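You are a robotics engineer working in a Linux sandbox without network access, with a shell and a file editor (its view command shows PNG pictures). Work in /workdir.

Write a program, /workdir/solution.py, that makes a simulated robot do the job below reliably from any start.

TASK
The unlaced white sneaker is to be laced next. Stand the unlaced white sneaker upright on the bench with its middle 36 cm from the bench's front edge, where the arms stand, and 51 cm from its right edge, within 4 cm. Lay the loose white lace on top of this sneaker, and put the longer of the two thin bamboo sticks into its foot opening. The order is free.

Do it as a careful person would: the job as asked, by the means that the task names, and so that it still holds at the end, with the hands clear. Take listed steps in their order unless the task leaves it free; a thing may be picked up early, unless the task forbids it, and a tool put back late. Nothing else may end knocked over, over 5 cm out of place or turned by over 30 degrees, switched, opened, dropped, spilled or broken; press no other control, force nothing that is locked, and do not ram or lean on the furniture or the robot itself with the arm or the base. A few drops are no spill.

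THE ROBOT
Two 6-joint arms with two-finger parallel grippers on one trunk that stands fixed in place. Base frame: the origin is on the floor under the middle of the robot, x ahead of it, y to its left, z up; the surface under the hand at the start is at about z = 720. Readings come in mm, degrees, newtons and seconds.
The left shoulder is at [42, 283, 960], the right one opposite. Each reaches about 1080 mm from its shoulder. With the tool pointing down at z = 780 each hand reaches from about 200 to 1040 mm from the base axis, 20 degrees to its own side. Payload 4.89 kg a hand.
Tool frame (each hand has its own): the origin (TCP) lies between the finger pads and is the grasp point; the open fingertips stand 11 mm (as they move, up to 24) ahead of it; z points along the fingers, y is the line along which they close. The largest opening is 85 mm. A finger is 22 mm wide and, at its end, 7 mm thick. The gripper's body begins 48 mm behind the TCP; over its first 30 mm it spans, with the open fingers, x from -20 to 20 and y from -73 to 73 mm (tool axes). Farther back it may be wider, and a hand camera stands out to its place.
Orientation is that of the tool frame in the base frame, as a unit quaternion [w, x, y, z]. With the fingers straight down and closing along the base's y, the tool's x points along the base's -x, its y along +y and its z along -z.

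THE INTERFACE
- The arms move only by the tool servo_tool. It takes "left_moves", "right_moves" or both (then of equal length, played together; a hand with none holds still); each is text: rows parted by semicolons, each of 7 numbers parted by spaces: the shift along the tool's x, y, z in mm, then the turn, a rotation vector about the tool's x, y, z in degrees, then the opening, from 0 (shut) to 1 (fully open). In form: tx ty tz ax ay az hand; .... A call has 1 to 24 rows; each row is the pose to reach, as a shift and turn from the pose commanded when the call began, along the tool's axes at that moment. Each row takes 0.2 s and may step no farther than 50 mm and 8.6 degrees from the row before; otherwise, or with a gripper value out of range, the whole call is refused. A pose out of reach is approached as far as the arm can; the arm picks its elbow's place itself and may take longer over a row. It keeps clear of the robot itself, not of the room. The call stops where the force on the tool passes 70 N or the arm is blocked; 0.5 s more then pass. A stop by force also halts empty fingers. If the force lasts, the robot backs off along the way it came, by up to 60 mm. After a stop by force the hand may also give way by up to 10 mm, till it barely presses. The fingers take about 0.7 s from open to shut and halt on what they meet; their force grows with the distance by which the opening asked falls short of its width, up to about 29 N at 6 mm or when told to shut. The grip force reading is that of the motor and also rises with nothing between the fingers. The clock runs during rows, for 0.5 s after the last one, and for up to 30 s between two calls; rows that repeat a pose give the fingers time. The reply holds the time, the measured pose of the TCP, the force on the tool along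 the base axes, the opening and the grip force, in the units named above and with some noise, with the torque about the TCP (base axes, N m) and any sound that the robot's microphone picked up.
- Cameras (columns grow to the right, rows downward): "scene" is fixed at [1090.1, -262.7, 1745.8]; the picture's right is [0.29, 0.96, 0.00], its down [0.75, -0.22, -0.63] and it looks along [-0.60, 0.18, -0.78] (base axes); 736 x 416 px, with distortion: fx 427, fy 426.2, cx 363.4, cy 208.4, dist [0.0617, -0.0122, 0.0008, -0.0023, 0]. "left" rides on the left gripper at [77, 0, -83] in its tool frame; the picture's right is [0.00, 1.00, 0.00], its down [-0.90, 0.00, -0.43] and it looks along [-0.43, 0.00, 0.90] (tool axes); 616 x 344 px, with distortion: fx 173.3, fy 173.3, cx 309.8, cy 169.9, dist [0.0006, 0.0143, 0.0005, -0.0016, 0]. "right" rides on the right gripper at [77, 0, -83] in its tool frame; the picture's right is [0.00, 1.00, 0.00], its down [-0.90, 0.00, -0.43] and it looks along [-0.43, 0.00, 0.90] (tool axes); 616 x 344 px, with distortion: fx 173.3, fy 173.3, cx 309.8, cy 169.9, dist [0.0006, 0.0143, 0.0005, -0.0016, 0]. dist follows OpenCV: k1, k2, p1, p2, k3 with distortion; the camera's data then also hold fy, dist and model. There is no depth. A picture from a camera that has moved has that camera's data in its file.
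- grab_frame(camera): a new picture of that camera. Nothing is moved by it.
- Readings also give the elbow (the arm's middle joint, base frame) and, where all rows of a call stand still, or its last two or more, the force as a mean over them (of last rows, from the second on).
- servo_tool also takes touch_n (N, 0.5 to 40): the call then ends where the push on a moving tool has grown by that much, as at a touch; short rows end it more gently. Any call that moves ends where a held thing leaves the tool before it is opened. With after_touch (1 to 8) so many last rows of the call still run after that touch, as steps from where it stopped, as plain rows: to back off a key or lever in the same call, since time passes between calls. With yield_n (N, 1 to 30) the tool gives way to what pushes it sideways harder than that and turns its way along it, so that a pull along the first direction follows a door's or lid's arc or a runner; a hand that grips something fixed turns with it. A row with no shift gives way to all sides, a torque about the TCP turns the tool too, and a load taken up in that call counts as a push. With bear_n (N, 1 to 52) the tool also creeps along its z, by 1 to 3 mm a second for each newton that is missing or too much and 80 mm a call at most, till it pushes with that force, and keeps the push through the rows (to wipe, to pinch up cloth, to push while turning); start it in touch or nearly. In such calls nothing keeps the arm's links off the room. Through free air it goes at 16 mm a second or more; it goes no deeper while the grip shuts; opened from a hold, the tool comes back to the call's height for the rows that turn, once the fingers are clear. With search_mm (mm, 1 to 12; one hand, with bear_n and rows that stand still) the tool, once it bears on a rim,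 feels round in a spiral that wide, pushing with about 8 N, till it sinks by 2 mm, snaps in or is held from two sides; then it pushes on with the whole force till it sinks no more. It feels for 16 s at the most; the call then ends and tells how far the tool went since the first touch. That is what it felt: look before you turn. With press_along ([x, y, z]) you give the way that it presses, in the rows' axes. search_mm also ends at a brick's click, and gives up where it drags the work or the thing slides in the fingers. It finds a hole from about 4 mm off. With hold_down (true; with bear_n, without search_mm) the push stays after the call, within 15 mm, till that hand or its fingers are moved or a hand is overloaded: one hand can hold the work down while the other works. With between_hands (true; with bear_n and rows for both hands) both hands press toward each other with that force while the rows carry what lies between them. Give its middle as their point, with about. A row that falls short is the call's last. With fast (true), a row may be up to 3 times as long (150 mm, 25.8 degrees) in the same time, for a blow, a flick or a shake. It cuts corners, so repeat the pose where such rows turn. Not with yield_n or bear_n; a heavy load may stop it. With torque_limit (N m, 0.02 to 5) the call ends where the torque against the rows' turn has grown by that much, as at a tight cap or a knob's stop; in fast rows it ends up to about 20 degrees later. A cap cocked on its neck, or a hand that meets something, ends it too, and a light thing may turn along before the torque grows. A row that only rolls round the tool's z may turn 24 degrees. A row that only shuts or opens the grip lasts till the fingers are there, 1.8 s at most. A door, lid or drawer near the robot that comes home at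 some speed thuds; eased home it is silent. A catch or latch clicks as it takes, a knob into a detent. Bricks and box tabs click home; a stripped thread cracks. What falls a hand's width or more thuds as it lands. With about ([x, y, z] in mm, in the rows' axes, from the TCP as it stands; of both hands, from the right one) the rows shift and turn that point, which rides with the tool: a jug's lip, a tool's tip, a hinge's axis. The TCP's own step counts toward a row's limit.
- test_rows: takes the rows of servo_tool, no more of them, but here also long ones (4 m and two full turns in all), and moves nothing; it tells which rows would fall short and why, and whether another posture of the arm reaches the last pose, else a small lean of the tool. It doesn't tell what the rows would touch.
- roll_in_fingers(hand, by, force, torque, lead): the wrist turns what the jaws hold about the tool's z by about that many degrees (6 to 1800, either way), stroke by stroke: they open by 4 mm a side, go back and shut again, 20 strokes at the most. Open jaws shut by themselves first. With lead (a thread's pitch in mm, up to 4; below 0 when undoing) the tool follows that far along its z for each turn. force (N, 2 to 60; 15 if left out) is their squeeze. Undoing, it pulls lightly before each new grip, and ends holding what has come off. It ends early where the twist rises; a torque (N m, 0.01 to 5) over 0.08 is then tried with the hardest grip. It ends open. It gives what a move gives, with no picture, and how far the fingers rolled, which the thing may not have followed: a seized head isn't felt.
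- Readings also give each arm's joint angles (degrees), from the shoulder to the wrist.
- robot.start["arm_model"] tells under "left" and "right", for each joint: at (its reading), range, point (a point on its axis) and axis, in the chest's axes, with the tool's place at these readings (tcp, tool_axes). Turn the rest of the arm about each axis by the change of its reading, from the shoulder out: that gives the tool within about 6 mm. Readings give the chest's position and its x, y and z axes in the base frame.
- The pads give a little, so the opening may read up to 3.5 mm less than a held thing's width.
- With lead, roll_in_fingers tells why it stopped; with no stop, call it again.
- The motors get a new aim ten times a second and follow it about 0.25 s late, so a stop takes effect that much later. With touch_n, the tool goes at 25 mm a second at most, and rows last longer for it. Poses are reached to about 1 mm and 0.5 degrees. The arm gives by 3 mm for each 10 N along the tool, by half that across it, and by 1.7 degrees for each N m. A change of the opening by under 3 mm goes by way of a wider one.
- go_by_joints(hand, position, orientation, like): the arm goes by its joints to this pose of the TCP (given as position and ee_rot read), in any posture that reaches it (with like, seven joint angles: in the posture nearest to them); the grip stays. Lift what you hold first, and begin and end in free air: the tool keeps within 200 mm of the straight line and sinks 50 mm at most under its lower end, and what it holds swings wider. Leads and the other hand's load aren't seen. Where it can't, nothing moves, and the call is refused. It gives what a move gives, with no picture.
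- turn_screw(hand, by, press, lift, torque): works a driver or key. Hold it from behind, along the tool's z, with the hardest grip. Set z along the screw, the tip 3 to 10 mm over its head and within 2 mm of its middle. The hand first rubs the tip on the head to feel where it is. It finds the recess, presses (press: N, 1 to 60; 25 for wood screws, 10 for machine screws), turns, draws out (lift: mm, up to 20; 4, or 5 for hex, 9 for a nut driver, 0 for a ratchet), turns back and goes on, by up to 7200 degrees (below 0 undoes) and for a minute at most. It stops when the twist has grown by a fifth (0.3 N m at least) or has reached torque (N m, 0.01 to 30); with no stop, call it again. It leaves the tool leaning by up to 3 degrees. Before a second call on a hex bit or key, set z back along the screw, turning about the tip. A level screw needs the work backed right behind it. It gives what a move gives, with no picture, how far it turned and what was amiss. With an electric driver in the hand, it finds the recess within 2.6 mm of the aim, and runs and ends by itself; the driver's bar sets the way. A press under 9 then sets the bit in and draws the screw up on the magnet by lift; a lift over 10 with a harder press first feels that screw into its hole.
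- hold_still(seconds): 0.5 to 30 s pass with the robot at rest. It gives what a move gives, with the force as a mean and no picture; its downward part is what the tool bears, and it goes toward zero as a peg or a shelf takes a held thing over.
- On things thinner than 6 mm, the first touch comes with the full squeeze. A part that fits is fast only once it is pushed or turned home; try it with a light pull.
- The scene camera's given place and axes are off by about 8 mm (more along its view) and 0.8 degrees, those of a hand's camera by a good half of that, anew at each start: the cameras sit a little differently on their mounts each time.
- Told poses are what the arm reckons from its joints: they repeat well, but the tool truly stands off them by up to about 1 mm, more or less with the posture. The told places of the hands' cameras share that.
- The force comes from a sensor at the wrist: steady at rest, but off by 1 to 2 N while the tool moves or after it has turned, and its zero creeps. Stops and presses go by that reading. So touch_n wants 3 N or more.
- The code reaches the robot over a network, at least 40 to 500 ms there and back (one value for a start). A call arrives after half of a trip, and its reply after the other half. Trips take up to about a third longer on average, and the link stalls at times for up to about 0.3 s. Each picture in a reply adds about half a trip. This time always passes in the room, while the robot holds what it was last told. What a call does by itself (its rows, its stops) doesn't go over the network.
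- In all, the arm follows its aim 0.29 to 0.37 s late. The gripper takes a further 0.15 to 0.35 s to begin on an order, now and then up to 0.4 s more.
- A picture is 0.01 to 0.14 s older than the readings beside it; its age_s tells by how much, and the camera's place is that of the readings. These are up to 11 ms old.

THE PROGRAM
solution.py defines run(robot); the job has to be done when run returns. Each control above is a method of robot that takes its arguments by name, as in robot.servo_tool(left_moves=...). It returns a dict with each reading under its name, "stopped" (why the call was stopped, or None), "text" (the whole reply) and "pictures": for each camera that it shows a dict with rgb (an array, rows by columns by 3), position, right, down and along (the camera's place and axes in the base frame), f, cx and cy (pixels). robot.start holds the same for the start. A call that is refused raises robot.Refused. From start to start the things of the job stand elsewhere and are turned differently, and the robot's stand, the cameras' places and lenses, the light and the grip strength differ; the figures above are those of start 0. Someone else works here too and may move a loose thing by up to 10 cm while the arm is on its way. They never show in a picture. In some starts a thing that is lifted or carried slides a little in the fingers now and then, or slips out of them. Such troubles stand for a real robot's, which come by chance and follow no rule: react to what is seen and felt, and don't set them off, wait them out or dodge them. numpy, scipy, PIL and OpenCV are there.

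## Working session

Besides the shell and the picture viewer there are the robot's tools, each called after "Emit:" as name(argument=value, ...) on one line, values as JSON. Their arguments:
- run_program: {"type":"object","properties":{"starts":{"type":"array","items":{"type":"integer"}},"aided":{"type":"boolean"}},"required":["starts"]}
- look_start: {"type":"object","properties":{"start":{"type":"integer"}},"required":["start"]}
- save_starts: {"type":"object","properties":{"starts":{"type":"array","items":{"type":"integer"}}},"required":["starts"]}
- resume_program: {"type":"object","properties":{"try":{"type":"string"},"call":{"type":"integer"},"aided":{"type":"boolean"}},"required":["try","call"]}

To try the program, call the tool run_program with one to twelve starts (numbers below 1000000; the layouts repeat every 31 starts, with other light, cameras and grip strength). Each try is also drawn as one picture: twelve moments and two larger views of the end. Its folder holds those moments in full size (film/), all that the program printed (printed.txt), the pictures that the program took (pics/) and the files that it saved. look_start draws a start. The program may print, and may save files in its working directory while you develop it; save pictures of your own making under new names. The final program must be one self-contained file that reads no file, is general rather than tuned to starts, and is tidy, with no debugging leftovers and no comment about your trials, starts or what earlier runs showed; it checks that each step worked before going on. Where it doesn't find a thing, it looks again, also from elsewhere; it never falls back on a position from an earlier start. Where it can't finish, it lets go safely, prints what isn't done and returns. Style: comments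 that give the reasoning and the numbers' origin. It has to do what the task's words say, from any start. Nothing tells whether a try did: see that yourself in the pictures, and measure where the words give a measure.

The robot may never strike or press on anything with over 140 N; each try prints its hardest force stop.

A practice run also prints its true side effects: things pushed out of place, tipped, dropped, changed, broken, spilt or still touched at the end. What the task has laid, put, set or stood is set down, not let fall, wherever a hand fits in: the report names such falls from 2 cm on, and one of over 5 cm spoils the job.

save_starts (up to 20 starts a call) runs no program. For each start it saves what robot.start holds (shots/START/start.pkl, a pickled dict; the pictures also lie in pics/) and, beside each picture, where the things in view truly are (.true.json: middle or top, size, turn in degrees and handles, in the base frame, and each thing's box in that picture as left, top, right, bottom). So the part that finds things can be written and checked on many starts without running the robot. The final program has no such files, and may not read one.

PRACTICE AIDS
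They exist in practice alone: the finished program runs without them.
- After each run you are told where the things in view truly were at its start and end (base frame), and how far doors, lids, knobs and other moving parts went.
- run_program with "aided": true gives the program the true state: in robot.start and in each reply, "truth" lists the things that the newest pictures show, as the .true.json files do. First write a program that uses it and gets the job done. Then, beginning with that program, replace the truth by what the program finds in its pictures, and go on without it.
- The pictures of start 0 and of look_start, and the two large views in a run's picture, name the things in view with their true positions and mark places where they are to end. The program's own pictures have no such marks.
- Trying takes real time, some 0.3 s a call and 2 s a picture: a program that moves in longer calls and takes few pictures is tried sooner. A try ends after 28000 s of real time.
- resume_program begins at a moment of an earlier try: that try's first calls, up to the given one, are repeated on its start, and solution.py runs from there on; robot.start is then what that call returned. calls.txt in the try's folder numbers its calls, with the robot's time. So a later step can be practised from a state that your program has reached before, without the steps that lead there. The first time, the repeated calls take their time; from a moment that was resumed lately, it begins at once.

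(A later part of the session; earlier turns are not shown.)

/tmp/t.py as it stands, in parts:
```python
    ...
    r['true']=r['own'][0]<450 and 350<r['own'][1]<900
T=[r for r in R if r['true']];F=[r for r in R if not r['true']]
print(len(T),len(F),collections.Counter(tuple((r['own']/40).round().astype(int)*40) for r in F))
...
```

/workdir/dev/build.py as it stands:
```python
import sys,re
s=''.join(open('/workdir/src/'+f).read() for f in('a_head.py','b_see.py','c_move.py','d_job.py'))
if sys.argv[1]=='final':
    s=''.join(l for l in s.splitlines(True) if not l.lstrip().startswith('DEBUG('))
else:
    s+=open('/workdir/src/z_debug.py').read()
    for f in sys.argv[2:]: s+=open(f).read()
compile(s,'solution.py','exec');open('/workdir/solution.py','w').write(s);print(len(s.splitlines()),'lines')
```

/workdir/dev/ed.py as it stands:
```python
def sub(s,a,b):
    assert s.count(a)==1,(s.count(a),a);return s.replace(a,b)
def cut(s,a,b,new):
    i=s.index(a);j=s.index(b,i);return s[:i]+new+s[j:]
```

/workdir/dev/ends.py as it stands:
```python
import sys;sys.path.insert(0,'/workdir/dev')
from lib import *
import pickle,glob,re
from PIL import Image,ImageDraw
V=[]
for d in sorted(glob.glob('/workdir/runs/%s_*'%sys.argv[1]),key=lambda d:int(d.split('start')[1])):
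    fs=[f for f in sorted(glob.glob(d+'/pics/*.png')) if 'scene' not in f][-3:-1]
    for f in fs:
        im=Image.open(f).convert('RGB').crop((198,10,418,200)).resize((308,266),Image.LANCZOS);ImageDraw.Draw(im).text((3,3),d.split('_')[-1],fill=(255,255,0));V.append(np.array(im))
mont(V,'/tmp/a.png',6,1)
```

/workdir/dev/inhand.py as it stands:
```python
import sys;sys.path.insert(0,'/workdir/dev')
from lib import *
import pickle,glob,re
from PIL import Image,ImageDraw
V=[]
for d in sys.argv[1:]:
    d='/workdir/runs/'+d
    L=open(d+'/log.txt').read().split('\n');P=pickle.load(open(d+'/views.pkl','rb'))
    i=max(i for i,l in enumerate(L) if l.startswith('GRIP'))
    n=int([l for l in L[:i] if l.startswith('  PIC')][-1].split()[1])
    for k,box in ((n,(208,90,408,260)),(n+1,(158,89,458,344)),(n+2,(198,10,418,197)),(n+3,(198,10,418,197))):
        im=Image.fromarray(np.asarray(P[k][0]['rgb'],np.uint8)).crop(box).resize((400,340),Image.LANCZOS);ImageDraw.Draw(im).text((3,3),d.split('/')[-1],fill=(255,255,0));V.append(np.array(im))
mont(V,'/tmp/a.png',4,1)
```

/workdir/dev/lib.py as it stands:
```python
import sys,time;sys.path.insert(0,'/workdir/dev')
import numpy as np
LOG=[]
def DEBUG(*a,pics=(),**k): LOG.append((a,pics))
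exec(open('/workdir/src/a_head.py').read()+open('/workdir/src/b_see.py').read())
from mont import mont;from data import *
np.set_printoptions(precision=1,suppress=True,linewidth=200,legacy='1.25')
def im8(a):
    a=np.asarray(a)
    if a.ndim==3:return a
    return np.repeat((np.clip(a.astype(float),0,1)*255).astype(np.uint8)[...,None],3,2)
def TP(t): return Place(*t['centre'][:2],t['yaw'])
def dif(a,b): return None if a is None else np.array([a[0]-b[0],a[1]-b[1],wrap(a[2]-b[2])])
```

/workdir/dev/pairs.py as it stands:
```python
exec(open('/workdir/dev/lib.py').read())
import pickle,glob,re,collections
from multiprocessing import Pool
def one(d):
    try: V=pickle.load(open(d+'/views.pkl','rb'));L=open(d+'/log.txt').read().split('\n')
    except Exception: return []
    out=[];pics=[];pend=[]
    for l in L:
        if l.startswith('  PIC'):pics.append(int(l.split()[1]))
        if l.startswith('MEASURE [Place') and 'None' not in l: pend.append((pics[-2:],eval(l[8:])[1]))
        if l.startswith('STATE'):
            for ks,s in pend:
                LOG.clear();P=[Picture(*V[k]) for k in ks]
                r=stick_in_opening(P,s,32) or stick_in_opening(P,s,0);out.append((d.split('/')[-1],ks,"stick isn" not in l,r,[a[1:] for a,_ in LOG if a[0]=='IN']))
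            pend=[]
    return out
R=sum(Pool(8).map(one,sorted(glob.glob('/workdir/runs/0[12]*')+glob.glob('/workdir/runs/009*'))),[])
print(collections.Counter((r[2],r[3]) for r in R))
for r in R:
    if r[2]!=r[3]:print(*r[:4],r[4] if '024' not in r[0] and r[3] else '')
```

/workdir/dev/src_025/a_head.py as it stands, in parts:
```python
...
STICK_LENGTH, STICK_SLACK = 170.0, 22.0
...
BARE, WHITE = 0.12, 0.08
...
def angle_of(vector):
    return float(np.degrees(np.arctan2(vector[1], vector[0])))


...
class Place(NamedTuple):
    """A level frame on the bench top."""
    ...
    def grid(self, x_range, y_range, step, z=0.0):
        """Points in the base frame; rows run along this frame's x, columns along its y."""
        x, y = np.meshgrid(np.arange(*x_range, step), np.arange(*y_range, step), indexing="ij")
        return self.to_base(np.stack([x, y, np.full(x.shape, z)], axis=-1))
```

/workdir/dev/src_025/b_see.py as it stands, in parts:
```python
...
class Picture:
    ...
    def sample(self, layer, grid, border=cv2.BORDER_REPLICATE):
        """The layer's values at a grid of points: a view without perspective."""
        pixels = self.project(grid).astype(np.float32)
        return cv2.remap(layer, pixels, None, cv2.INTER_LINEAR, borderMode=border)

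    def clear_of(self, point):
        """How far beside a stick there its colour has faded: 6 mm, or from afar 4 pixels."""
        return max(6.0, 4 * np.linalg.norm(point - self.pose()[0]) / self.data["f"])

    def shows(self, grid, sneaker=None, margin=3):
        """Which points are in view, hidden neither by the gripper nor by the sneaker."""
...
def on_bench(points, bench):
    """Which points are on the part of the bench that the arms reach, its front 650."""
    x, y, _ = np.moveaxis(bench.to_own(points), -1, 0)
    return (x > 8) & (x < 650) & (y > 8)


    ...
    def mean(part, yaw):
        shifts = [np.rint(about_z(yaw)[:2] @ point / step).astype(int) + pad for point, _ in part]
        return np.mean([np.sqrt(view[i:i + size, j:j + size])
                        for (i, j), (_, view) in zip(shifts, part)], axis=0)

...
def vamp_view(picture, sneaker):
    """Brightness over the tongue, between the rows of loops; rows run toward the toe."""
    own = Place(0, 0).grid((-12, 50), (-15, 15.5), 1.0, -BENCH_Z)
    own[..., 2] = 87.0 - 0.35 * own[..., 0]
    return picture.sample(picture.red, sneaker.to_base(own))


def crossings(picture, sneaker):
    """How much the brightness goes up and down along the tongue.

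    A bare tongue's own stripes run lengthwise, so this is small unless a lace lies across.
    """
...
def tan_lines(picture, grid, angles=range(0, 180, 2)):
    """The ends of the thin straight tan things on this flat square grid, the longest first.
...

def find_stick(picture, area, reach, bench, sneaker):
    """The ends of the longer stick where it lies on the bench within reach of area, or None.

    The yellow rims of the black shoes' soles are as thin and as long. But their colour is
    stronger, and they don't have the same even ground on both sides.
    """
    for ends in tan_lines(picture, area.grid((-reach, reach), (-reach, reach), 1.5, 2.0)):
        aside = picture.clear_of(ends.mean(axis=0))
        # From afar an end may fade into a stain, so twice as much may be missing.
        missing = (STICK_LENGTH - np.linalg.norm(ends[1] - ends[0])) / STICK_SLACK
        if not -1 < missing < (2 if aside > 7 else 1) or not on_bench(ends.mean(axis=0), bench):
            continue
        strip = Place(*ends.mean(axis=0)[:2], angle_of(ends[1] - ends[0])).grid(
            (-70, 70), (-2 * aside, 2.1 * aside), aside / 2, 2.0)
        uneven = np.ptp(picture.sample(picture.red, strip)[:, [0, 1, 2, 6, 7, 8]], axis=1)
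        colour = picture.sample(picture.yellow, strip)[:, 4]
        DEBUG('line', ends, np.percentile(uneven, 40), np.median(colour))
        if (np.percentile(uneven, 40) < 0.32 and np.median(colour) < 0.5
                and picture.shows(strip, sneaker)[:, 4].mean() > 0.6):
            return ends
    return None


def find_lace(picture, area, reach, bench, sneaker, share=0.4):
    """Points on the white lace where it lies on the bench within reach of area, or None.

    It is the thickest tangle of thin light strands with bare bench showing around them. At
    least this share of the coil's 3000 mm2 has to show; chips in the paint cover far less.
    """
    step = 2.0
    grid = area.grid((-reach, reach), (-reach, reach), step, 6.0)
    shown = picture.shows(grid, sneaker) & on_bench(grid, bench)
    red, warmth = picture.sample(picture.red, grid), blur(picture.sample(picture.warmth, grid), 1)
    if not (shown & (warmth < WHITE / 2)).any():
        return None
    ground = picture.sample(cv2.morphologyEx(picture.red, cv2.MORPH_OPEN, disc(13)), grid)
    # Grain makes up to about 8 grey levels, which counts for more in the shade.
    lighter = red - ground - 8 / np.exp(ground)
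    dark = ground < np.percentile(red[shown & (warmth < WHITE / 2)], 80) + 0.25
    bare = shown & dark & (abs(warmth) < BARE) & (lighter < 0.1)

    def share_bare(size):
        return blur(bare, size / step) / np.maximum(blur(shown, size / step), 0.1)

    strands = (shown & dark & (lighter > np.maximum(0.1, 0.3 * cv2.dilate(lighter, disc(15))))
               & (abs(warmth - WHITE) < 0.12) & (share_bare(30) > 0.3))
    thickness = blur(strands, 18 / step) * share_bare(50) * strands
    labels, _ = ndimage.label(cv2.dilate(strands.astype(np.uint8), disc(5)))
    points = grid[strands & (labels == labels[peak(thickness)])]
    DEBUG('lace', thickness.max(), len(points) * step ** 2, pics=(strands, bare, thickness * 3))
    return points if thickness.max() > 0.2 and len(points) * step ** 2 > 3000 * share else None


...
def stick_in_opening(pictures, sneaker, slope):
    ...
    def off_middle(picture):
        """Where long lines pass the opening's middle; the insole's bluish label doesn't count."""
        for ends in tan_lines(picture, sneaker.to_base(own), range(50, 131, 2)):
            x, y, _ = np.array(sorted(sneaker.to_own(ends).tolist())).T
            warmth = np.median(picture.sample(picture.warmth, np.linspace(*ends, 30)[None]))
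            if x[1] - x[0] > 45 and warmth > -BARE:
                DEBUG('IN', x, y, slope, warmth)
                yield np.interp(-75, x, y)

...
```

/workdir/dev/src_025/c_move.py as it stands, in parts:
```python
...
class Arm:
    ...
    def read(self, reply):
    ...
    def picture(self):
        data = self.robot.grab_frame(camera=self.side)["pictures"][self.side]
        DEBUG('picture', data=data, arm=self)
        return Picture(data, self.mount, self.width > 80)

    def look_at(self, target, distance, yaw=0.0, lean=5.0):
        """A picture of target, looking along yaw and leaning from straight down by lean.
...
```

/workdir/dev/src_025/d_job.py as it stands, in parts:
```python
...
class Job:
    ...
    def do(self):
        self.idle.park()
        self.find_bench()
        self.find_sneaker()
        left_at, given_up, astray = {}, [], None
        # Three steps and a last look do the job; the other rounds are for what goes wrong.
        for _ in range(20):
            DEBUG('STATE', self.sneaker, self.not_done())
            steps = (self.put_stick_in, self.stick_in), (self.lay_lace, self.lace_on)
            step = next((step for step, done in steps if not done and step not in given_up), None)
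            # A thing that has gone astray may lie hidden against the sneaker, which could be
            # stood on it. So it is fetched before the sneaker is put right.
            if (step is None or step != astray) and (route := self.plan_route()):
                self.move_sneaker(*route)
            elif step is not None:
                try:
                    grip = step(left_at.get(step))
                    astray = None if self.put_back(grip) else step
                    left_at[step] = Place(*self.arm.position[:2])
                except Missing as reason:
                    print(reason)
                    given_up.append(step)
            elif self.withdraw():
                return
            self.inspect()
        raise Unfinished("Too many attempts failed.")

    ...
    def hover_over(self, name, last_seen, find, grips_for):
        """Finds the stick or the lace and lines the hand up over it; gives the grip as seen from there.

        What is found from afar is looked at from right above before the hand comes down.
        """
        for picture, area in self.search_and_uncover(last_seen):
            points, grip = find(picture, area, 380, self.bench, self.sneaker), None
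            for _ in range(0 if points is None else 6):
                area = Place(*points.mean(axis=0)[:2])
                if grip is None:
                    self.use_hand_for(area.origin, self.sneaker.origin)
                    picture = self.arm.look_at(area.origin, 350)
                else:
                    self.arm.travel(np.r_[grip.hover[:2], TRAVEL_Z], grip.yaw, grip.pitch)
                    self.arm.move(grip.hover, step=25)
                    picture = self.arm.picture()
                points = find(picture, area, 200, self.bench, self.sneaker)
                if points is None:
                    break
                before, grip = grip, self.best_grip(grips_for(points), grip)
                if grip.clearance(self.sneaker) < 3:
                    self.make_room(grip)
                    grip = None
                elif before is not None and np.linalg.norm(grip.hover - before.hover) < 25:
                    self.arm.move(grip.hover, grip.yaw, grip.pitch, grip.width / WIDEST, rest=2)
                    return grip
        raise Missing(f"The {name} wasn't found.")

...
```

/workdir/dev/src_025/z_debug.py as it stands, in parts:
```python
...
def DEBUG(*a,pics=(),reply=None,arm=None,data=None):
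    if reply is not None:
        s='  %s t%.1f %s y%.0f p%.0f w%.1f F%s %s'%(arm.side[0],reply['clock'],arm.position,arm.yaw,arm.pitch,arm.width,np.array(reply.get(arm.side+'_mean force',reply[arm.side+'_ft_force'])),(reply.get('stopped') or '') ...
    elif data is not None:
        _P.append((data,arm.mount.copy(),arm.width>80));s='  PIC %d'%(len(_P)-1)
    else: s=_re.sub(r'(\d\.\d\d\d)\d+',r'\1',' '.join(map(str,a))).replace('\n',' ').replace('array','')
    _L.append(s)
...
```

View /tmp/a.png

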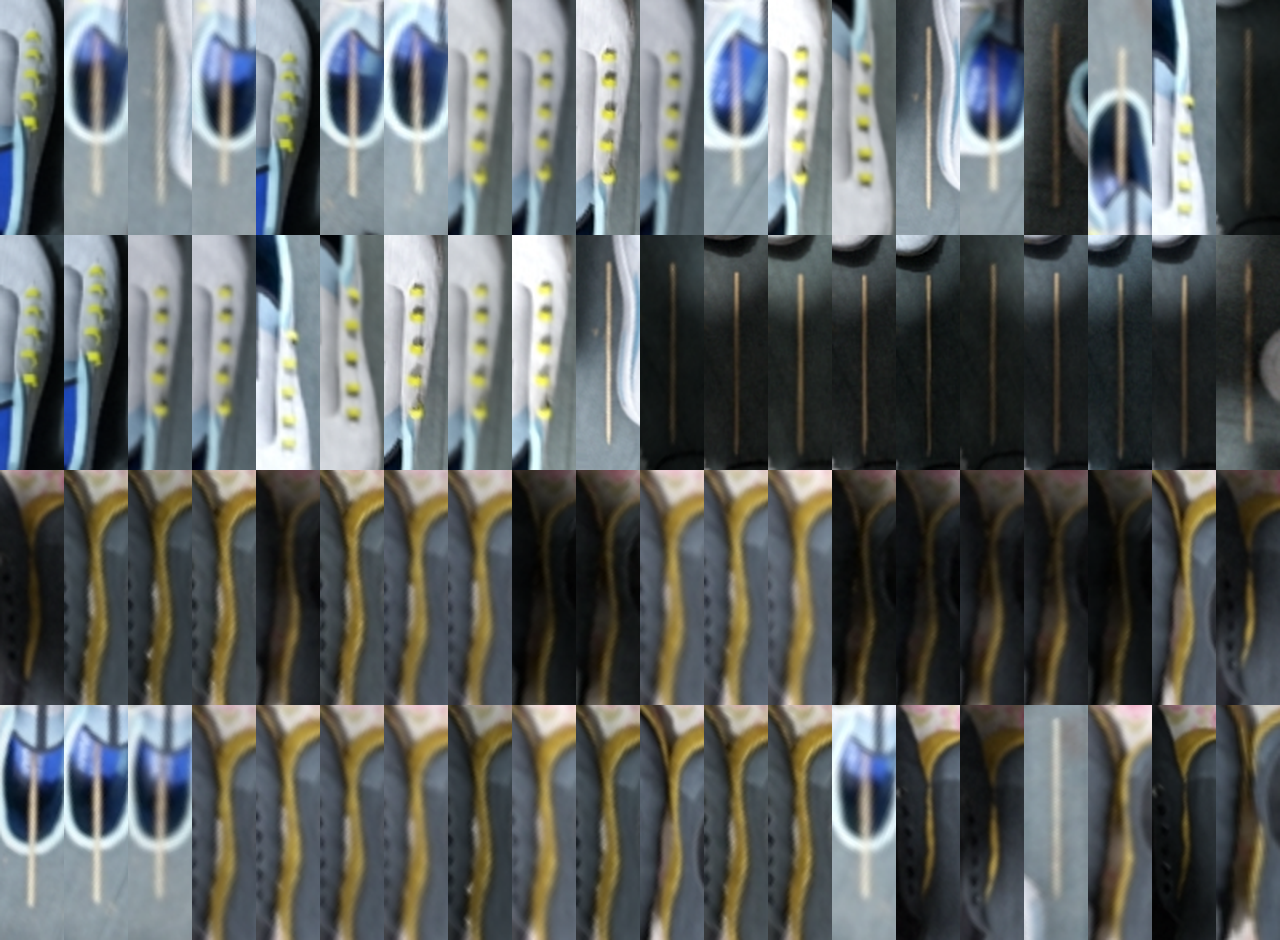

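```bash
cd /workdir; cat > /tmp/t2.py <<'E'
s=open('/tmp/t.py').read();exec(s[:s.index("T=[r for")])
for r in R:
    r['true']=r['own'][0]<450 and 290<r['own'][1]<900
    r['col80']=np.percentile(r['yellow'][:,3:6].max(1),80)
    r['sy']=np.percentile(r['warmth'][:,[1,2,6,7]].max(1),70)
    r['hue']=np.median((r['warmth']-r['yellow'])[:,4])/np.median(r['warmth'][:,4])
T=[r for r in R if r['true'] and r['sw']>-.1 and r['warmth'][:,4].mean()>r['yellow'][:,4].mean()+.04 and r['sidew']<.2];F=[r for r in R if not r['true']]
np.set_printoptions(precision=2)
print(len(T),len(F))
for f in('un','det','col','col80','sidew','sy','light','hue'):
    print(f,'T',np.percentile([r[f] for r in T],[0,1,5,50,95,99,100]),'F',np.percentile([r[f] for r in F],[0,1,5,50,95,99,100]))
import matplotlib;matplotlib.use('Agg');import matplotlib.pyplot as P
f,a=P.subplots(1,3,figsize=(15,4.5))
for ax,(x,y) in zip(a,(('det','col'),('light','col'),('sidew','hue'))):
    for S,c in((T,'g'),(F,'r')):ax.scatter([r[x] for r in S],[r[y] for r in S],c=c,s=[6 if r['aside']>9 else 25 for r in S])
    ax.set_xlabel(x);ax.set_ylabel(y)
P.tight_layout();P.savefig('/tmp/a.png',dpi=80)
E
python3 /tmp/t2.py
```

```text
176 98
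un T [0.05 0.05 0.06 0.1  0.46 0.8  0.83] F [0.25 0.25 0.27 0.83 2.   2.62 2.64]
det T [0.03 0.04 0.04 0.06 0.14 0.21 0.43] F [0.17 0.17 0.22 0.43 1.29 2.22 2.22]
col T [0.14 0.14 0.19 0.29 0.38 0.43 0.46] F [0.27 0.3  0.31 0.55 0.97 0.99 1.01]
col80 T [0.15 0.15 0.2  0.3  0.4  0.46 0.47] F [0.34 0.38 0.41 0.65 1.01 1.07 1.08]
sidew T [0.02 0.02 0.02 0.02 0.06 0.07 0.1 ] F [0.03 0.04 0.04 0.21 0.58 0.71 0.72]
sy T [-0.    0.01  0.02  0.04  0.14  0.16  0.19] F [0.04 0.06 0.22 0.41 0.64 0.73 0.9 ]
light T [0.03 0.09 0.32 0.49 0.75 0.86 0.91] F [-1.07 -1.04 -0.87 -0.17  0.54  0.57  0.62]
hue T [0.09 0.11 0.13 0.2  0.33 0.35 0.37] F [0.   0.07 0.13 0.18 0.31 0.32 0.37]Traceback (most recent call last):
  File "/tmp/t2.py", line 12, in <module>
    import matplotlib;matplotlib.use('Agg');import matplotlib.pyplot as P
    ^^^^^^^^^^^^^^^^^
ModuleNotFoundError: No module named 'matplotlib'
```

View /tmp/a.png

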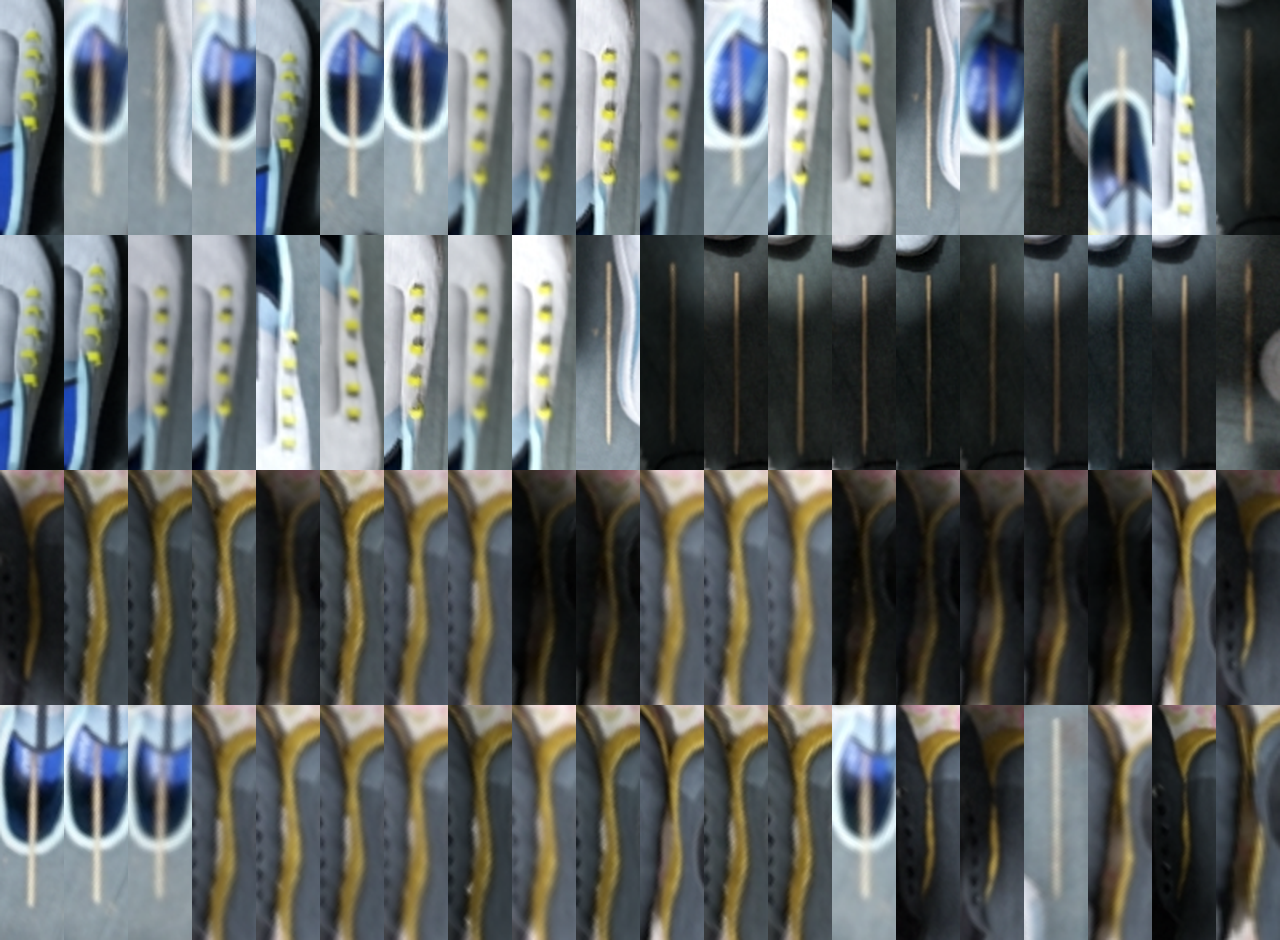

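```bash
cd /workdir; cat > /tmp/t3.py <<'E'
s=open('/tmp/t2.py').read();exec(s[:s.index("T=[r for r in R if r['true'] and")])
T=[r for r in R if r['true'] and r['sidew']<.2 and np.ptp(r['yellow'][:,4])<.3];F=[r for r in R if not r['true']]
np.set_printoptions(precision=2)
print(len(T),len(F))
for r in R:
    r['yy']=np.percentile(np.ptp(r['yellow'][:,[0,1,2,6,7,8]],axis=1),60)
    r['ys']=r['yellow'][:,[0,1,2,6,7,8]].std()
    r['area']=np.median(r['yellow'][:,2:7].mean(1))*r['aside']/6
for e in('det','sy','yy','ys','area','col','det+sy','det+col','det+yy','sy+col','det+sy+col','det+yy+col','det+area','det+area+yy'):
    t=np.sort([eval(e,{},r) for r in T]);f=np.sort([eval(e,{},r) for r in F]);print(e,'T',np.median(t).round(2),t[-7:],'F',f[:7])
for r in sorted(T,key=lambda r:-r['det']-r['area'])[:8]+sorted(F,key=lambda r:r['det']+r['area'])[:6]:print(r['run'],r['k'],r['own'].round(),np.array([r[k] for k in('aside','n','det','area','col','light')]))
E
python3 /tmp/t3.py
```

```text
286 98
det T 0.06 [0.19 0.2  0.27 0.27 0.31 0.36 0.43] F [0.17 0.17 0.2  0.21 0.21 0.22 0.22]
sy T 0.03 [0.14 0.15 0.15 0.15 0.16 0.16 0.19] F [0.04 0.06 0.06 0.07 0.18 0.23 0.23]
yy T 0.04 [0.12 0.12 0.12 0.14 0.43 0.47 0.85] F [0.08 0.08 0.08 0.1  0.14 0.15 0.16]
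ys T 0.02 [0.05 0.06 0.06 0.07 0.38 0.39 0.41] F [0.06 0.06 0.07 0.07 0.07 0.07 0.08]
area T 0.22 [0.29 0.3  0.3  0.3  0.31 0.32 0.32] F [0.27 0.28 0.29 0.29 0.29 0.3  0.31]
col T 0.26 [0.39 0.4  0.41 0.42 0.43 0.44 0.46] F [0.27 0.3  0.3  0.31 0.31 0.31 0.33]
det+sy T 0.09 [0.27 0.28 0.32 0.33 0.38 0.39 0.49] F [0.21 0.28 0.28 0.31 0.35 0.45 0.46]
det+col T 0.32 [0.55 0.55 0.56 0.56 0.57 0.59 0.71] F [0.62 0.66 0.66 0.68 0.68 0.68 0.7 ]
det+yy T 0.1 [0.26 0.29 0.41 0.54 0.74 0.83 1.13] F [0.25 0.3  0.31 0.32 0.33 0.46 0.47]
sy+col T 0.3 [0.53 0.53 0.54 0.56 0.56 0.57 0.58] F [0.56 0.56 0.57 0.57 0.58 0.6  0.66]
det+sy+col T 0.36 [0.64 0.66 0.67 0.67 0.68 0.69 0.76] F [0.85 0.88 0.92 0.92 0.94 0.94 0.96]
det+yy+col T 0.37 [0.64 0.66 0.71 0.82 0.99 1.06 1.27] F [0.81 0.86 0.89 0.89 0.89 0.91 0.92]
det+area T 0.28 [0.4  0.4  0.4  0.41 0.42 0.51 0.58] F [0.64 0.64 0.66 0.66 0.68 0.68 0.68]
det+area+yy T 0.33 [0.48 0.49 0.6  0.65 0.69 0.74 1.01] F [0.72 0.76 0.76 0.83 0.84 0.85 0.87]
022_start14 18 [355. 431.] [  7.74 171.01   0.43   0.15   0.28   0.03]
026_start70 14 [358. 361.] [  8.   172.52   0.27   0.23   0.29   0.04]
026_start69 32 [399. 752.] [ 10.91 174.01   0.09   0.32   0.37   0.57]
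026_start63 34 [398. 752.] [ 10.85 172.55   0.11   0.3    0.34   0.56]
026_start69 15 [398. 751.] [ 12.69 172.51   0.12   0.28   0.32   0.1 ]
026_start63 44 [397. 752.] [ 12.68 175.51   0.12   0.28   0.29   0.12]
026_start70 25 [353. 360.] [  9.14 172.52   0.14   0.26   0.28   0.39]
026_start63 17 [397. 753.] [ 12.69 172.51   0.11   0.28   0.28   0.14]
024_start14 116 [601. 676.] [ 11.43 145.54   0.17   0.47   0.64   0.37]
024_start14 72 [591. 554.] [ 12.66 184.51   0.36   0.29   0.3   -0.1 ]
017_start14 47 [592. 553.] [ 12.68 184.51   0.38   0.28   0.3   -0.1 ]
026_start63 42 [609. 671.] [ 11.38 151.53   0.22   0.44   0.6    0.33]
024_start14 104 [588. 555.] [ 12.64 172.5    0.39   0.29   0.31  -0.12]
026_start69 40 [607. 671.] [ 11.36 150.04   0.21   0.46   0.66   0.37]
```

```bash
cd /workdir; cat > /tmp/e.py <<'E'
import sys;sys.path.insert(0,'dev')
from ed import *
s=open('src/b_see.py').read()
s=cut(s,"def find_stick(","def find_lace(",'''def find_stick(picture, area, reach, bench, sneaker):
    """The ends of the longer stick where it lies on the bench within reach of area, or None.

    The yellow rims of the black shoes' soles are as long and nearly as thin. But they bring
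    more colour, and the ground beside them is uneven. Added up, these two measures come to
    about 0.3 for the stick and to 0.65 or more for a rim.
    """
    sides = np.array([-4, -3, -2, 2, 3, 4])
    for ends in tan_lines(picture, area.grid((-reach, reach), (-reach, reach), 1.5, 2.0)):
        middle, way = ends.mean(axis=0), ends[1] - ends[0]
        aside = picture.clear_of(middle)
        # From afar an end may fade into a stain, so twice as much may be missing.
        missing = (STICK_LENGTH - np.linalg.norm(way)) / STICK_SLACK
        if not -1 < missing < (2 if aside > 7 else 1) or not on_bench(middle, bench):
            continue
        strip = Place(*middle[:2], angle_of(way)).grid((-70, 70), (-2 * aside, 2.1 * aside), aside / 2, 2.0)
        # Taken over the whole width, the colour doesn't depend on distance and sharpness.
        colour = np.median(picture.sample(picture.yellow, strip)[:, 2:7].mean(axis=1)) * aside / 6
        # A steady slope across is just the soft edge of a shadow.
        ground = picture.sample(picture.red, strip)[:, 4 + sides]
        ground -= np.outer(ground @ sides, sides) / (sides @ sides)
        uneven = np.percentile(np.ptp(ground, axis=1), 40)
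        DEBUG('line', ends, uneven, colour)
        if colour + uneven < 0.55 and picture.shows(strip, sneaker)[:, 4].mean() > 0.6:
            return ends
    return None


''')
open('src/b_see.py','w').write(s)
s=open('src/d_job.py').read()
s=sub(s,"for _ in range(20):","for _ in range(30):")
s=sub(s,"picture = self.arm.look_at(area.origin, 350)","picture = self.arm.look_at(area.origin, 350, np.clip(self.arm.yaw, -50, 50))")
open('src/d_job.py','w').write(s)
E
python3 /tmp/e.py; python3 dev/ends.py 026; grep -v "^cand\|^loops\|^room\|^line\|^BARE\|PIC" runs/026_start81/log.txt | tail -38 | cut -c1-90
```

```text
lace 0.413 3148.0
GRIP 16.078 106.218 [ 299.5 -256.4  744. ] -30.0 0.0
  r t147.8 [ 300.1 -256.8  864.7] y-30 p0 w85.1 F[ 5.3 -0.6 -0.4] 
  r t153.6 [ 299.7 -256.7  743.6] y-30 p0 w85.1 F[0.4 0.5 1.1] 
  r t155.3 [ 298.8 -256.6  737.5] y-30 p0 w68.5 F[ 0.5 -0.1  0.6] 
  r t157.1 [ 299.9 -255.6  738.8] y-30 p0 w60.5 F[0.1 0.6 1.3] 
  r t158.2 [ 299.7 -256.5  741. ] y-30 p0 w50.4 F[ 0.7 -0.1  0.3] 
  r t159.9 [ 299.8 -256.6  742.4] y-30 p0 w40.3 F[0.3 0.1 1.6] 
  r t161.6 [ 299.  -256.2  743.3] y-30 p0 w31.7 F[ 1.5 -0.6  2.7] 
  r t163.3 [ 299.9 -256.3  744. ] y-30 p0 w22.1 F[0.3 0.2 1.2] 
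  r t165.1 [ 299.6 -257.2  746.3] y-30 p0 w14.7 F[0.  0.  1.9] 
  r t167.0 [ 299.2 -257.5  747.5] y-30 p-0 w8.0 F[-0.7 -0.2  3.9] 
  r t170.4 [ 299.6 -257.7  909.2] y-30 p0 w7.7 F[ 0.3 -0.1  0.2] 
  r t173.3 [ 361.2 -188.9  927.2] y-90 p-0 w6.4 F[ 2.3 -0.7 -0.3] 
TRACK Place(x=481.716, y=-130.049, yaw=89.525)
  r t176.5 [481.7 -97.4 914.4] y-90 p-18 w6.4 F[ 3.2 -0.8 -1. ] 
  r t178.8 [481.6 -97.8 850.8] y-90 p-18 w6.4 F[ 2.8 -0.8 -0.9] 
  r t182.7 [482.6 -97.4 820.6] y-90 p-18 w6.4 F[-0.2  0.8  0.7] stopped in row 16 (right h
  r t183.9 [482.1 -97.2 820.3] y-90 p-18 w6.4 F[ 0.2 -0.3  1.7] stopped in row 3 (right ha
  r t185.1 [482.4 -97.2 821.6] y-90 p-18 w21.1 F[ 0.5 -0.6 -0.1] 
  r t186.2 [482.1 -97.2 823. ] y-90 p-18 w34.4 F[-0.1  0.  -0.3] 
  r t187.9 [482.2 -97.4 822. ] y-90 p-18 w51.2 F[-0.7 -0.4 -0.3] 
  r t189.6 [481.  -97.1 821.9] y-90 p-18 w85.1 F[-0.3 -0.2 -0.5] 
  r t192.4 [481.7 -97.7 910.5] y-90 p-18 w85.1 F[ 0.   0.1 -0.2] 
  r t195.3 [ 592.3 -218.6  940.1] y-35 p27 w85.1 F[-4.2  0.6  2.3] 
  r t198.8 [ 476.3 -143.9  993.1] y35 p-17 w85.1 F[-4.9  1.3  1.4] 
MEASURE [Place(x=481.458, y=-127.623, yaw=89.887), Place(x=481.186, y=-127.738, yaw=90.068
IN [-147.5  -33.5] [3.3 1.1] 32.0 0.436
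IN [-81.8 -32.4] [-28.2 -15.4] 32.0 -0.040
IN [-147.5  -32. ] [1.8 2.2] 32.0 0.370
IN [-71.8 -25. ] [28.6 12.6] 32.0 0.039
ON [0.160, 0.085]
lace 0.252 820.0
lace 0.105 496.0
STATE Place(x=481.186, y=-127.738, yaw=90.068) []
  r t201.5 [ 434.  -128.2 1054.4] y0 p-15 w85.1 F[-3.8  1.1  1.1] 
TRACK Place(x=480.640, y=-129.213, yaw=89.895)
lace 0.096 488.0
```

View /tmp/a.png

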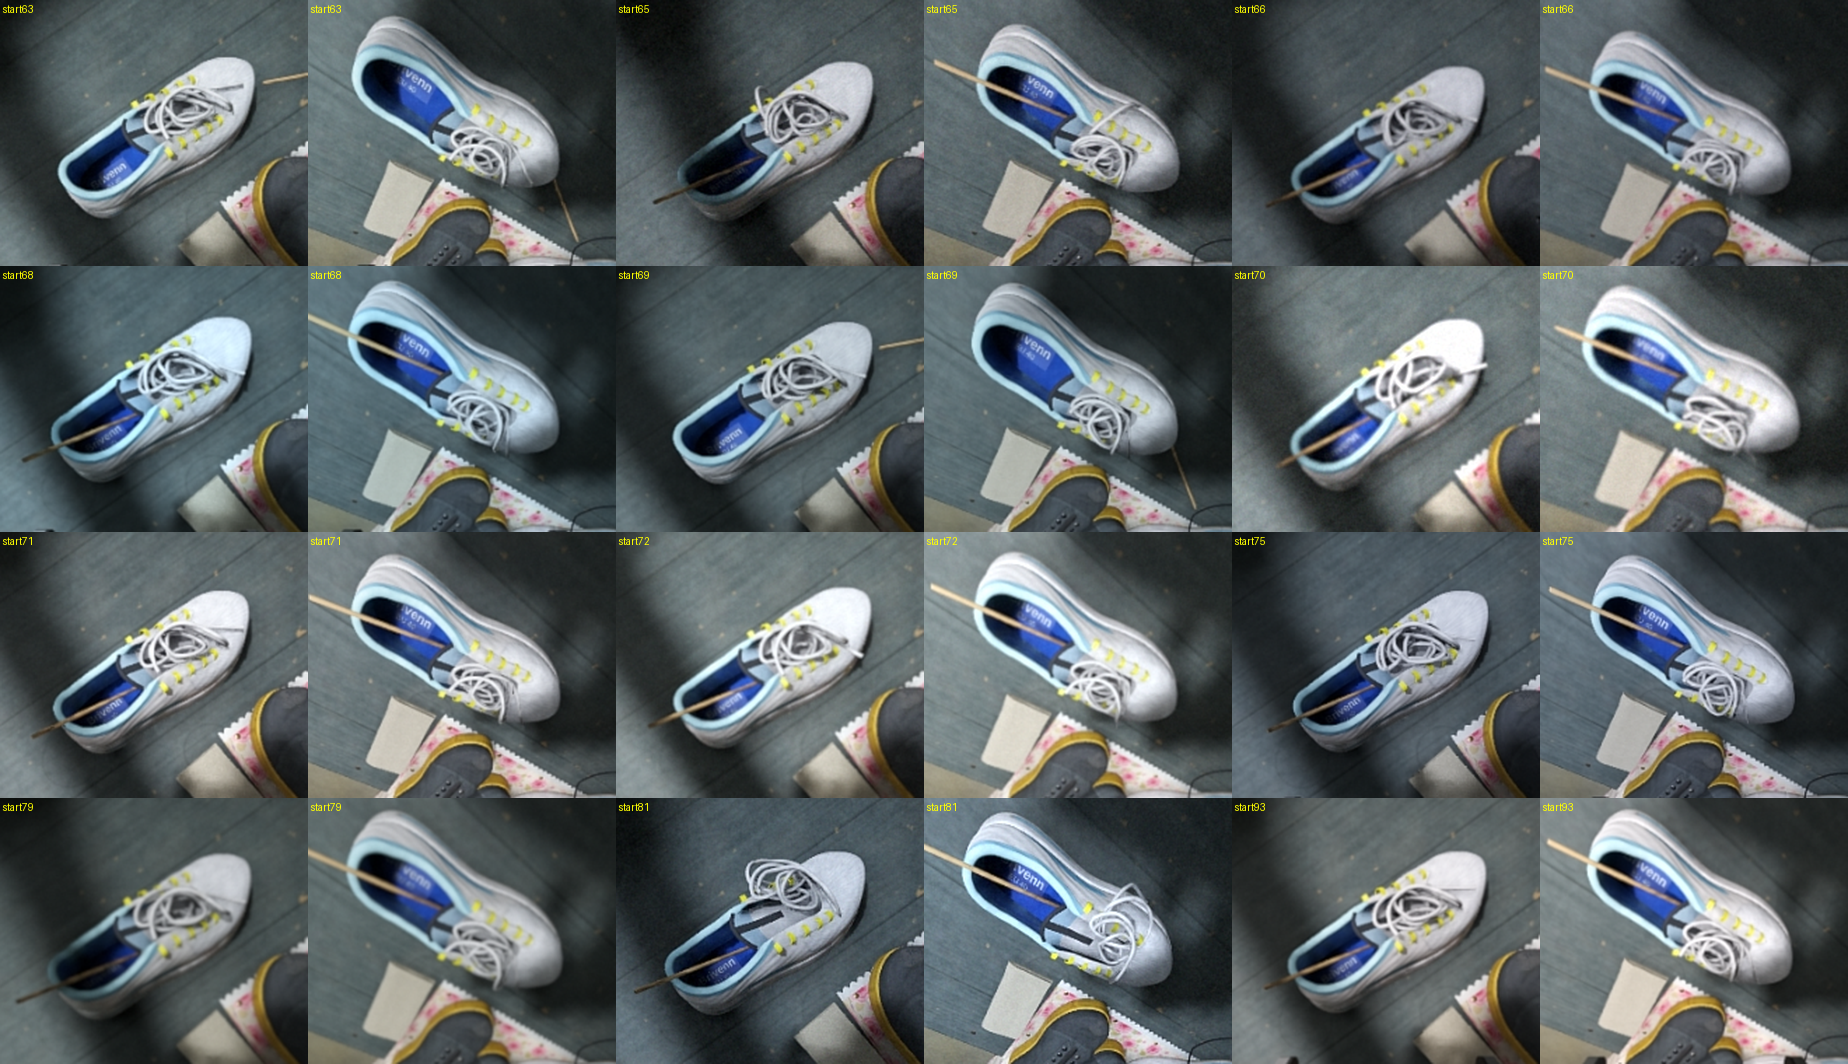

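```bash
cd /workdir; cat > dev/gather.py <<'E'
import sys,glob,re
for run in sys.argv[1:]:
  for d in sorted(glob.glob('/workdir/runs/%s_*'%run),key=lambda d:int(d.split('start')[1])):
    R=[(float(m[3].split()[2]),float(m[6]),float(m[7].split()[2])) for l in open(d+'/log.txt') if (m:=re.match(r'  ([lr]) t([\d.]+) \[(.*?)\] y(\S+) p(\S+) w(\S+) F\[(.*?)\] (.*)',l))]
    for i in range(len(R)-10):
        if R[i][1]>80 and R[i][0]<755 and R[i+1][1]<80:
            print(d.split('start')[1].rjust(3),' '.join('%4.1f/%2.0f/%-2.0f'%(z-720,w,f) for z,w,f in R[i+1:i+8]),'| %.1f'%(R[i+8][0]-720),[r[1] for r in R[i+8:i+11]])
E
python3 dev/gather.py 025 026; python3 dev/inhand.py runs/026_start81 runs/026_start68 runs/026_start65 runs/026_start70 runs/025_start16 runs/025_start19
```

```text
  0 17.7/68/1  19.4/59/2  21.2/49/3  22.8/40/7  23.9/31/8  24.4/21/6  25.5/19/0  | 26.2 [9.3, 8.7, 8.1]
  2 17.4/68/-0 19.2/58/1  21.3/48/2  22.7/40/4  23.6/30/7  24.3/20/4  25.7/11/2  | 26.5 [8.7, 8.7, 8.4]
  5 18.2/69/4  20.1/59/5  21.9/51/7  23.0/42/9  24.1/34/10 25.5/22/3  28.2/15/0  | 28.7 [9.1, 9.1, 7.3]
 11 17.3/68/1  19.8/60/1  20.9/50/4  22.1/41/6  23.4/31/8  24.2/21/0  26.6/16/0  | 27.8 [8.7, 8.4, 7.5]
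 12 17.7/68/-0 19.5/58/3  21.3/48/5  22.6/40/6  23.5/30/6  24.3/21/4  25.1/29/-0 | 26.5 [9.6, 9.2, 7.9]
 14 17.8/68/0  19.1/60/1  20.9/50/2  22.4/41/4  23.6/31/2  24.2/22/4  25.3/16/-0 | 26.9 [10.4, 10.4, 8.8]
 15 16.8/68/0  20.1/60/0  20.8/50/2  22.2/41/4  23.5/31/4  23.9/21/2  25.6/15/0  | 27.1 [9.2, 8.9, 8.1]
 16 19.2/69/4  20.7/61/9  22.4/53/13 24.5/43/11 26.0/31/7  27.5/22/0  30.6/14/-0 | 31.8 [8.1, 7.5, 6.8]
 17 17.1/68/1  20.1/58/4  20.9/49/4  22.4/41/6  23.3/31/7  24.1/20/2  25.7/14/1  | 27.0 [8.0, 8.0, 7.6]
 18 18.1/68/1  18.6/60/1  20.8/50/0  22.3/41/2  23.3/31/4  24.3/21/0  26.1/16/0  | 27.0 [8.8, 8.8, 8.4]
 19 18.4/69/5  20.6/59/8  20.6/52/8  22.1/42/3  23.2/32/0  26.6/22/-0 26.7/14/0  | 27.9 [8.8, 8.4, 7.6]
 35 17.3/68/0  19.5/60/-0 20.8/50/0  22.1/40/3  23.4/30/3  23.7/20/2  25.9/14/0  | 27.2 [8.4, 7.9, 7.2]
 63 17.1/68/0  19.7/60/0  20.6/50/1  22.3/40/1  23.4/29/3  24.2/20/2  25.7/14/-0 | 27.4 [8.7, 8.4, 7.6]
 65 20.0/68/1  21.1/60/0  22.9/50/2  24.6/40/3  25.3/31/4  26.0/22/2  28.0/15/0  | 29.3 [7.7, 7.7, 6.8]
 66 17.8/68/0  18.9/60/-0 20.9/50/0  22.3/43/0  23.0/32/2  23.9/23/-0 26.3/15/-1 | 27.5 [8.0, 8.0, 7.2]
 68 17.5/68/-0 19.6/60/-0 20.9/50/3  22.2/41/5  23.2/31/20 27.1/21/0  30.3/16/0  | 31.2 [9.2, 9.2, 7.1]
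 69 17.6/68/0  19.7/60/0  20.6/50/2  22.1/40/3  23.2/31/4  24.0/22/0  26.3/15/1  | 27.3 [8.8, 8.8, 8.1]
 70 17.4/68/0  19.1/60/0  20.7/51/-0 22.0/41/2  23.2/31/0  24.4/20/-0 26.5/15/0  | 28.1 [8.8, 8.4, 6.0]
 71 17.4/68/0  19.3/60/0  21.2/50/2  22.6/40/5  23.7/30/8  24.4/23/3  25.8/16/-0 | 27.7 [9.2, 9.2, 8.8]
 72 18.0/68/1  19.6/59/4  21.2/51/4  22.6/42/8  23.8/31/9  24.3/22/4  26.2/16/1  | 26.9 [13.2, 11.2, 9.6]
 75 18.5/68/2  20.3/58/4  20.7/52/6  22.0/42/8  23.0/32/6  24.2/22/1  27.9/10/1  | 28.7 [8.1, 8.1, 7.5]
 79 17.2/68/-0 19.4/58/-0 21.3/48/3  22.7/38/4  23.6/28/8  24.1/21/1  26.1/16/-1 | 27.7 [8.4, 8.4, 7.7]
 81 17.5/68/1  18.8/60/1  21.0/50/0  22.4/40/2  23.3/32/3  24.0/22/1  26.3/15/2  | 27.5 [8.0, 7.7, 6.4]
 93 17.3/68/0  19.2/58/0  20.9/50/2  22.3/41/4  23.7/31/4  24.2/22/3  25.0/16/0  | 26.8 [10.8, 10.4, 8.8]Traceback (most recent call last):
  File "/workdir/dev/inhand.py", line 8, in <module>
    L=open(d+'/log.txt').read().split('\n');P=pickle.load(open(d+'/views.pkl','rb'))
      ~~~~^^^^^^^^^^^^^^
FileNotFoundError: [Errno 2] No such file or directory: '/workdir/runs/runs/026_start81/log.txt'
```

View /tmp/a.png

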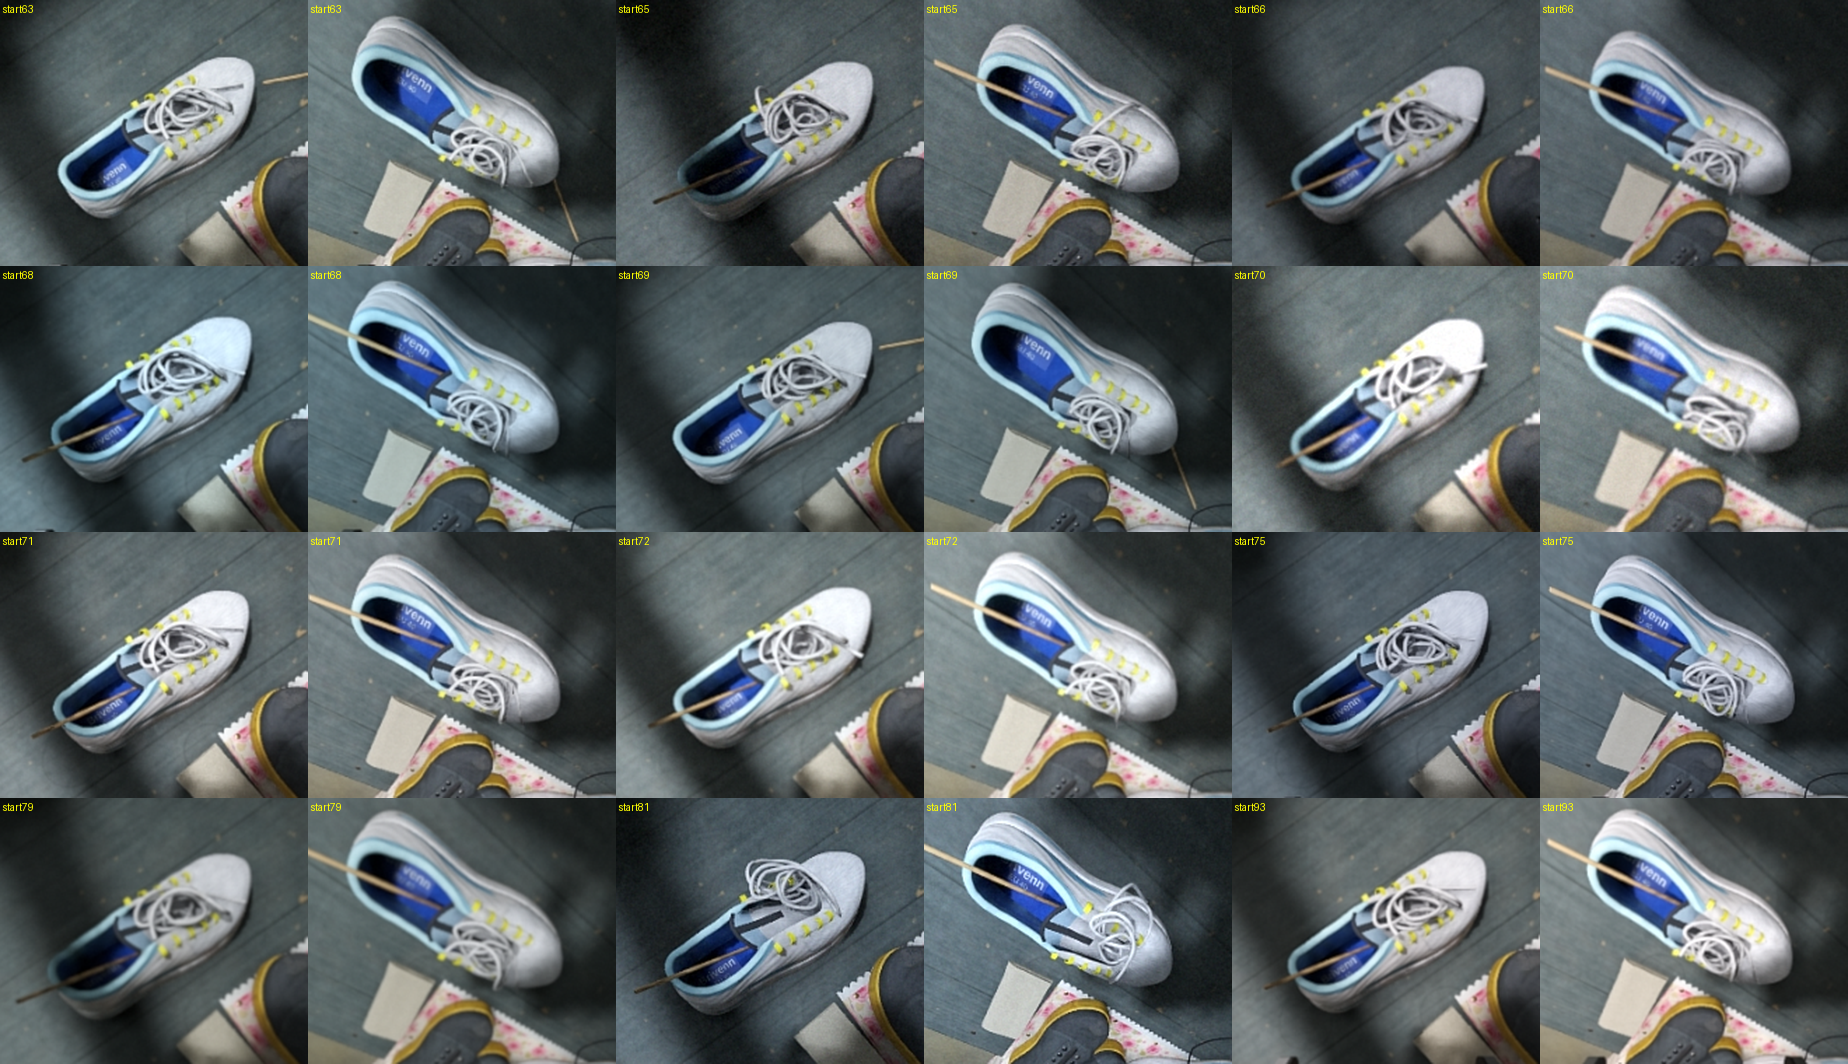

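```bash
cd /workdir; cat > /tmp/e.py <<'E'
import sys;sys.path.insert(0,'dev')
from ed import *
s=open('src/b_see.py').read()
s=sub(s,'''* own[..., 0]

    def off_middle(picture):
        """Where long lines pass the opening's middle; the insole's bluish label doesn't count."""
''','''* own[..., 0]
    # The stick is warmer than the sneaker's white stripes. Down on the blue insole it isn't,
    # but it is still warmer than the label there.
    least = WHITE + 0.08 if slope else -BARE

    def off_middle(picture):
        """How far to the side the long lines pass the opening's middle."""
''')
s=sub(s,"and warmth > -BARE:","and warmth > least:")
open('src/b_see.py','w').write(s)
E
python3 /tmp/e.py; sed -i 's/Pool(8)/Pool(2)/' dev/pairs.py; python3 dev/pairs.py; python3 dev/build.py dev; timeout 500 python3 dev/mock.py 1
```

```text
Counter({(False, False): 156, (True, True): 101, (True, False): 7, (False, True): 6})
011_start10 [10, 11] True False 
011_start12 [14, 15] True False 
011_start41 [22, 23] True False 
017_start41 [10, 11] True False 
024_start14 [79, 80] False True 
024_start14 [83, 84] False True 
024_start14 [89, 90] False True 
024_start14 [109, 110] False True 
024_start14 [126, 127] False True 
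024_start14 [130, 131] False True 
025_start12 [21, 22] True False 
025_start16 [34, 35] True False 
026_start72 [14, 15] True False 
1133 lines
Done: the sneaker stands at its place, with the stick in it and the lace on top.
rounds 4
```

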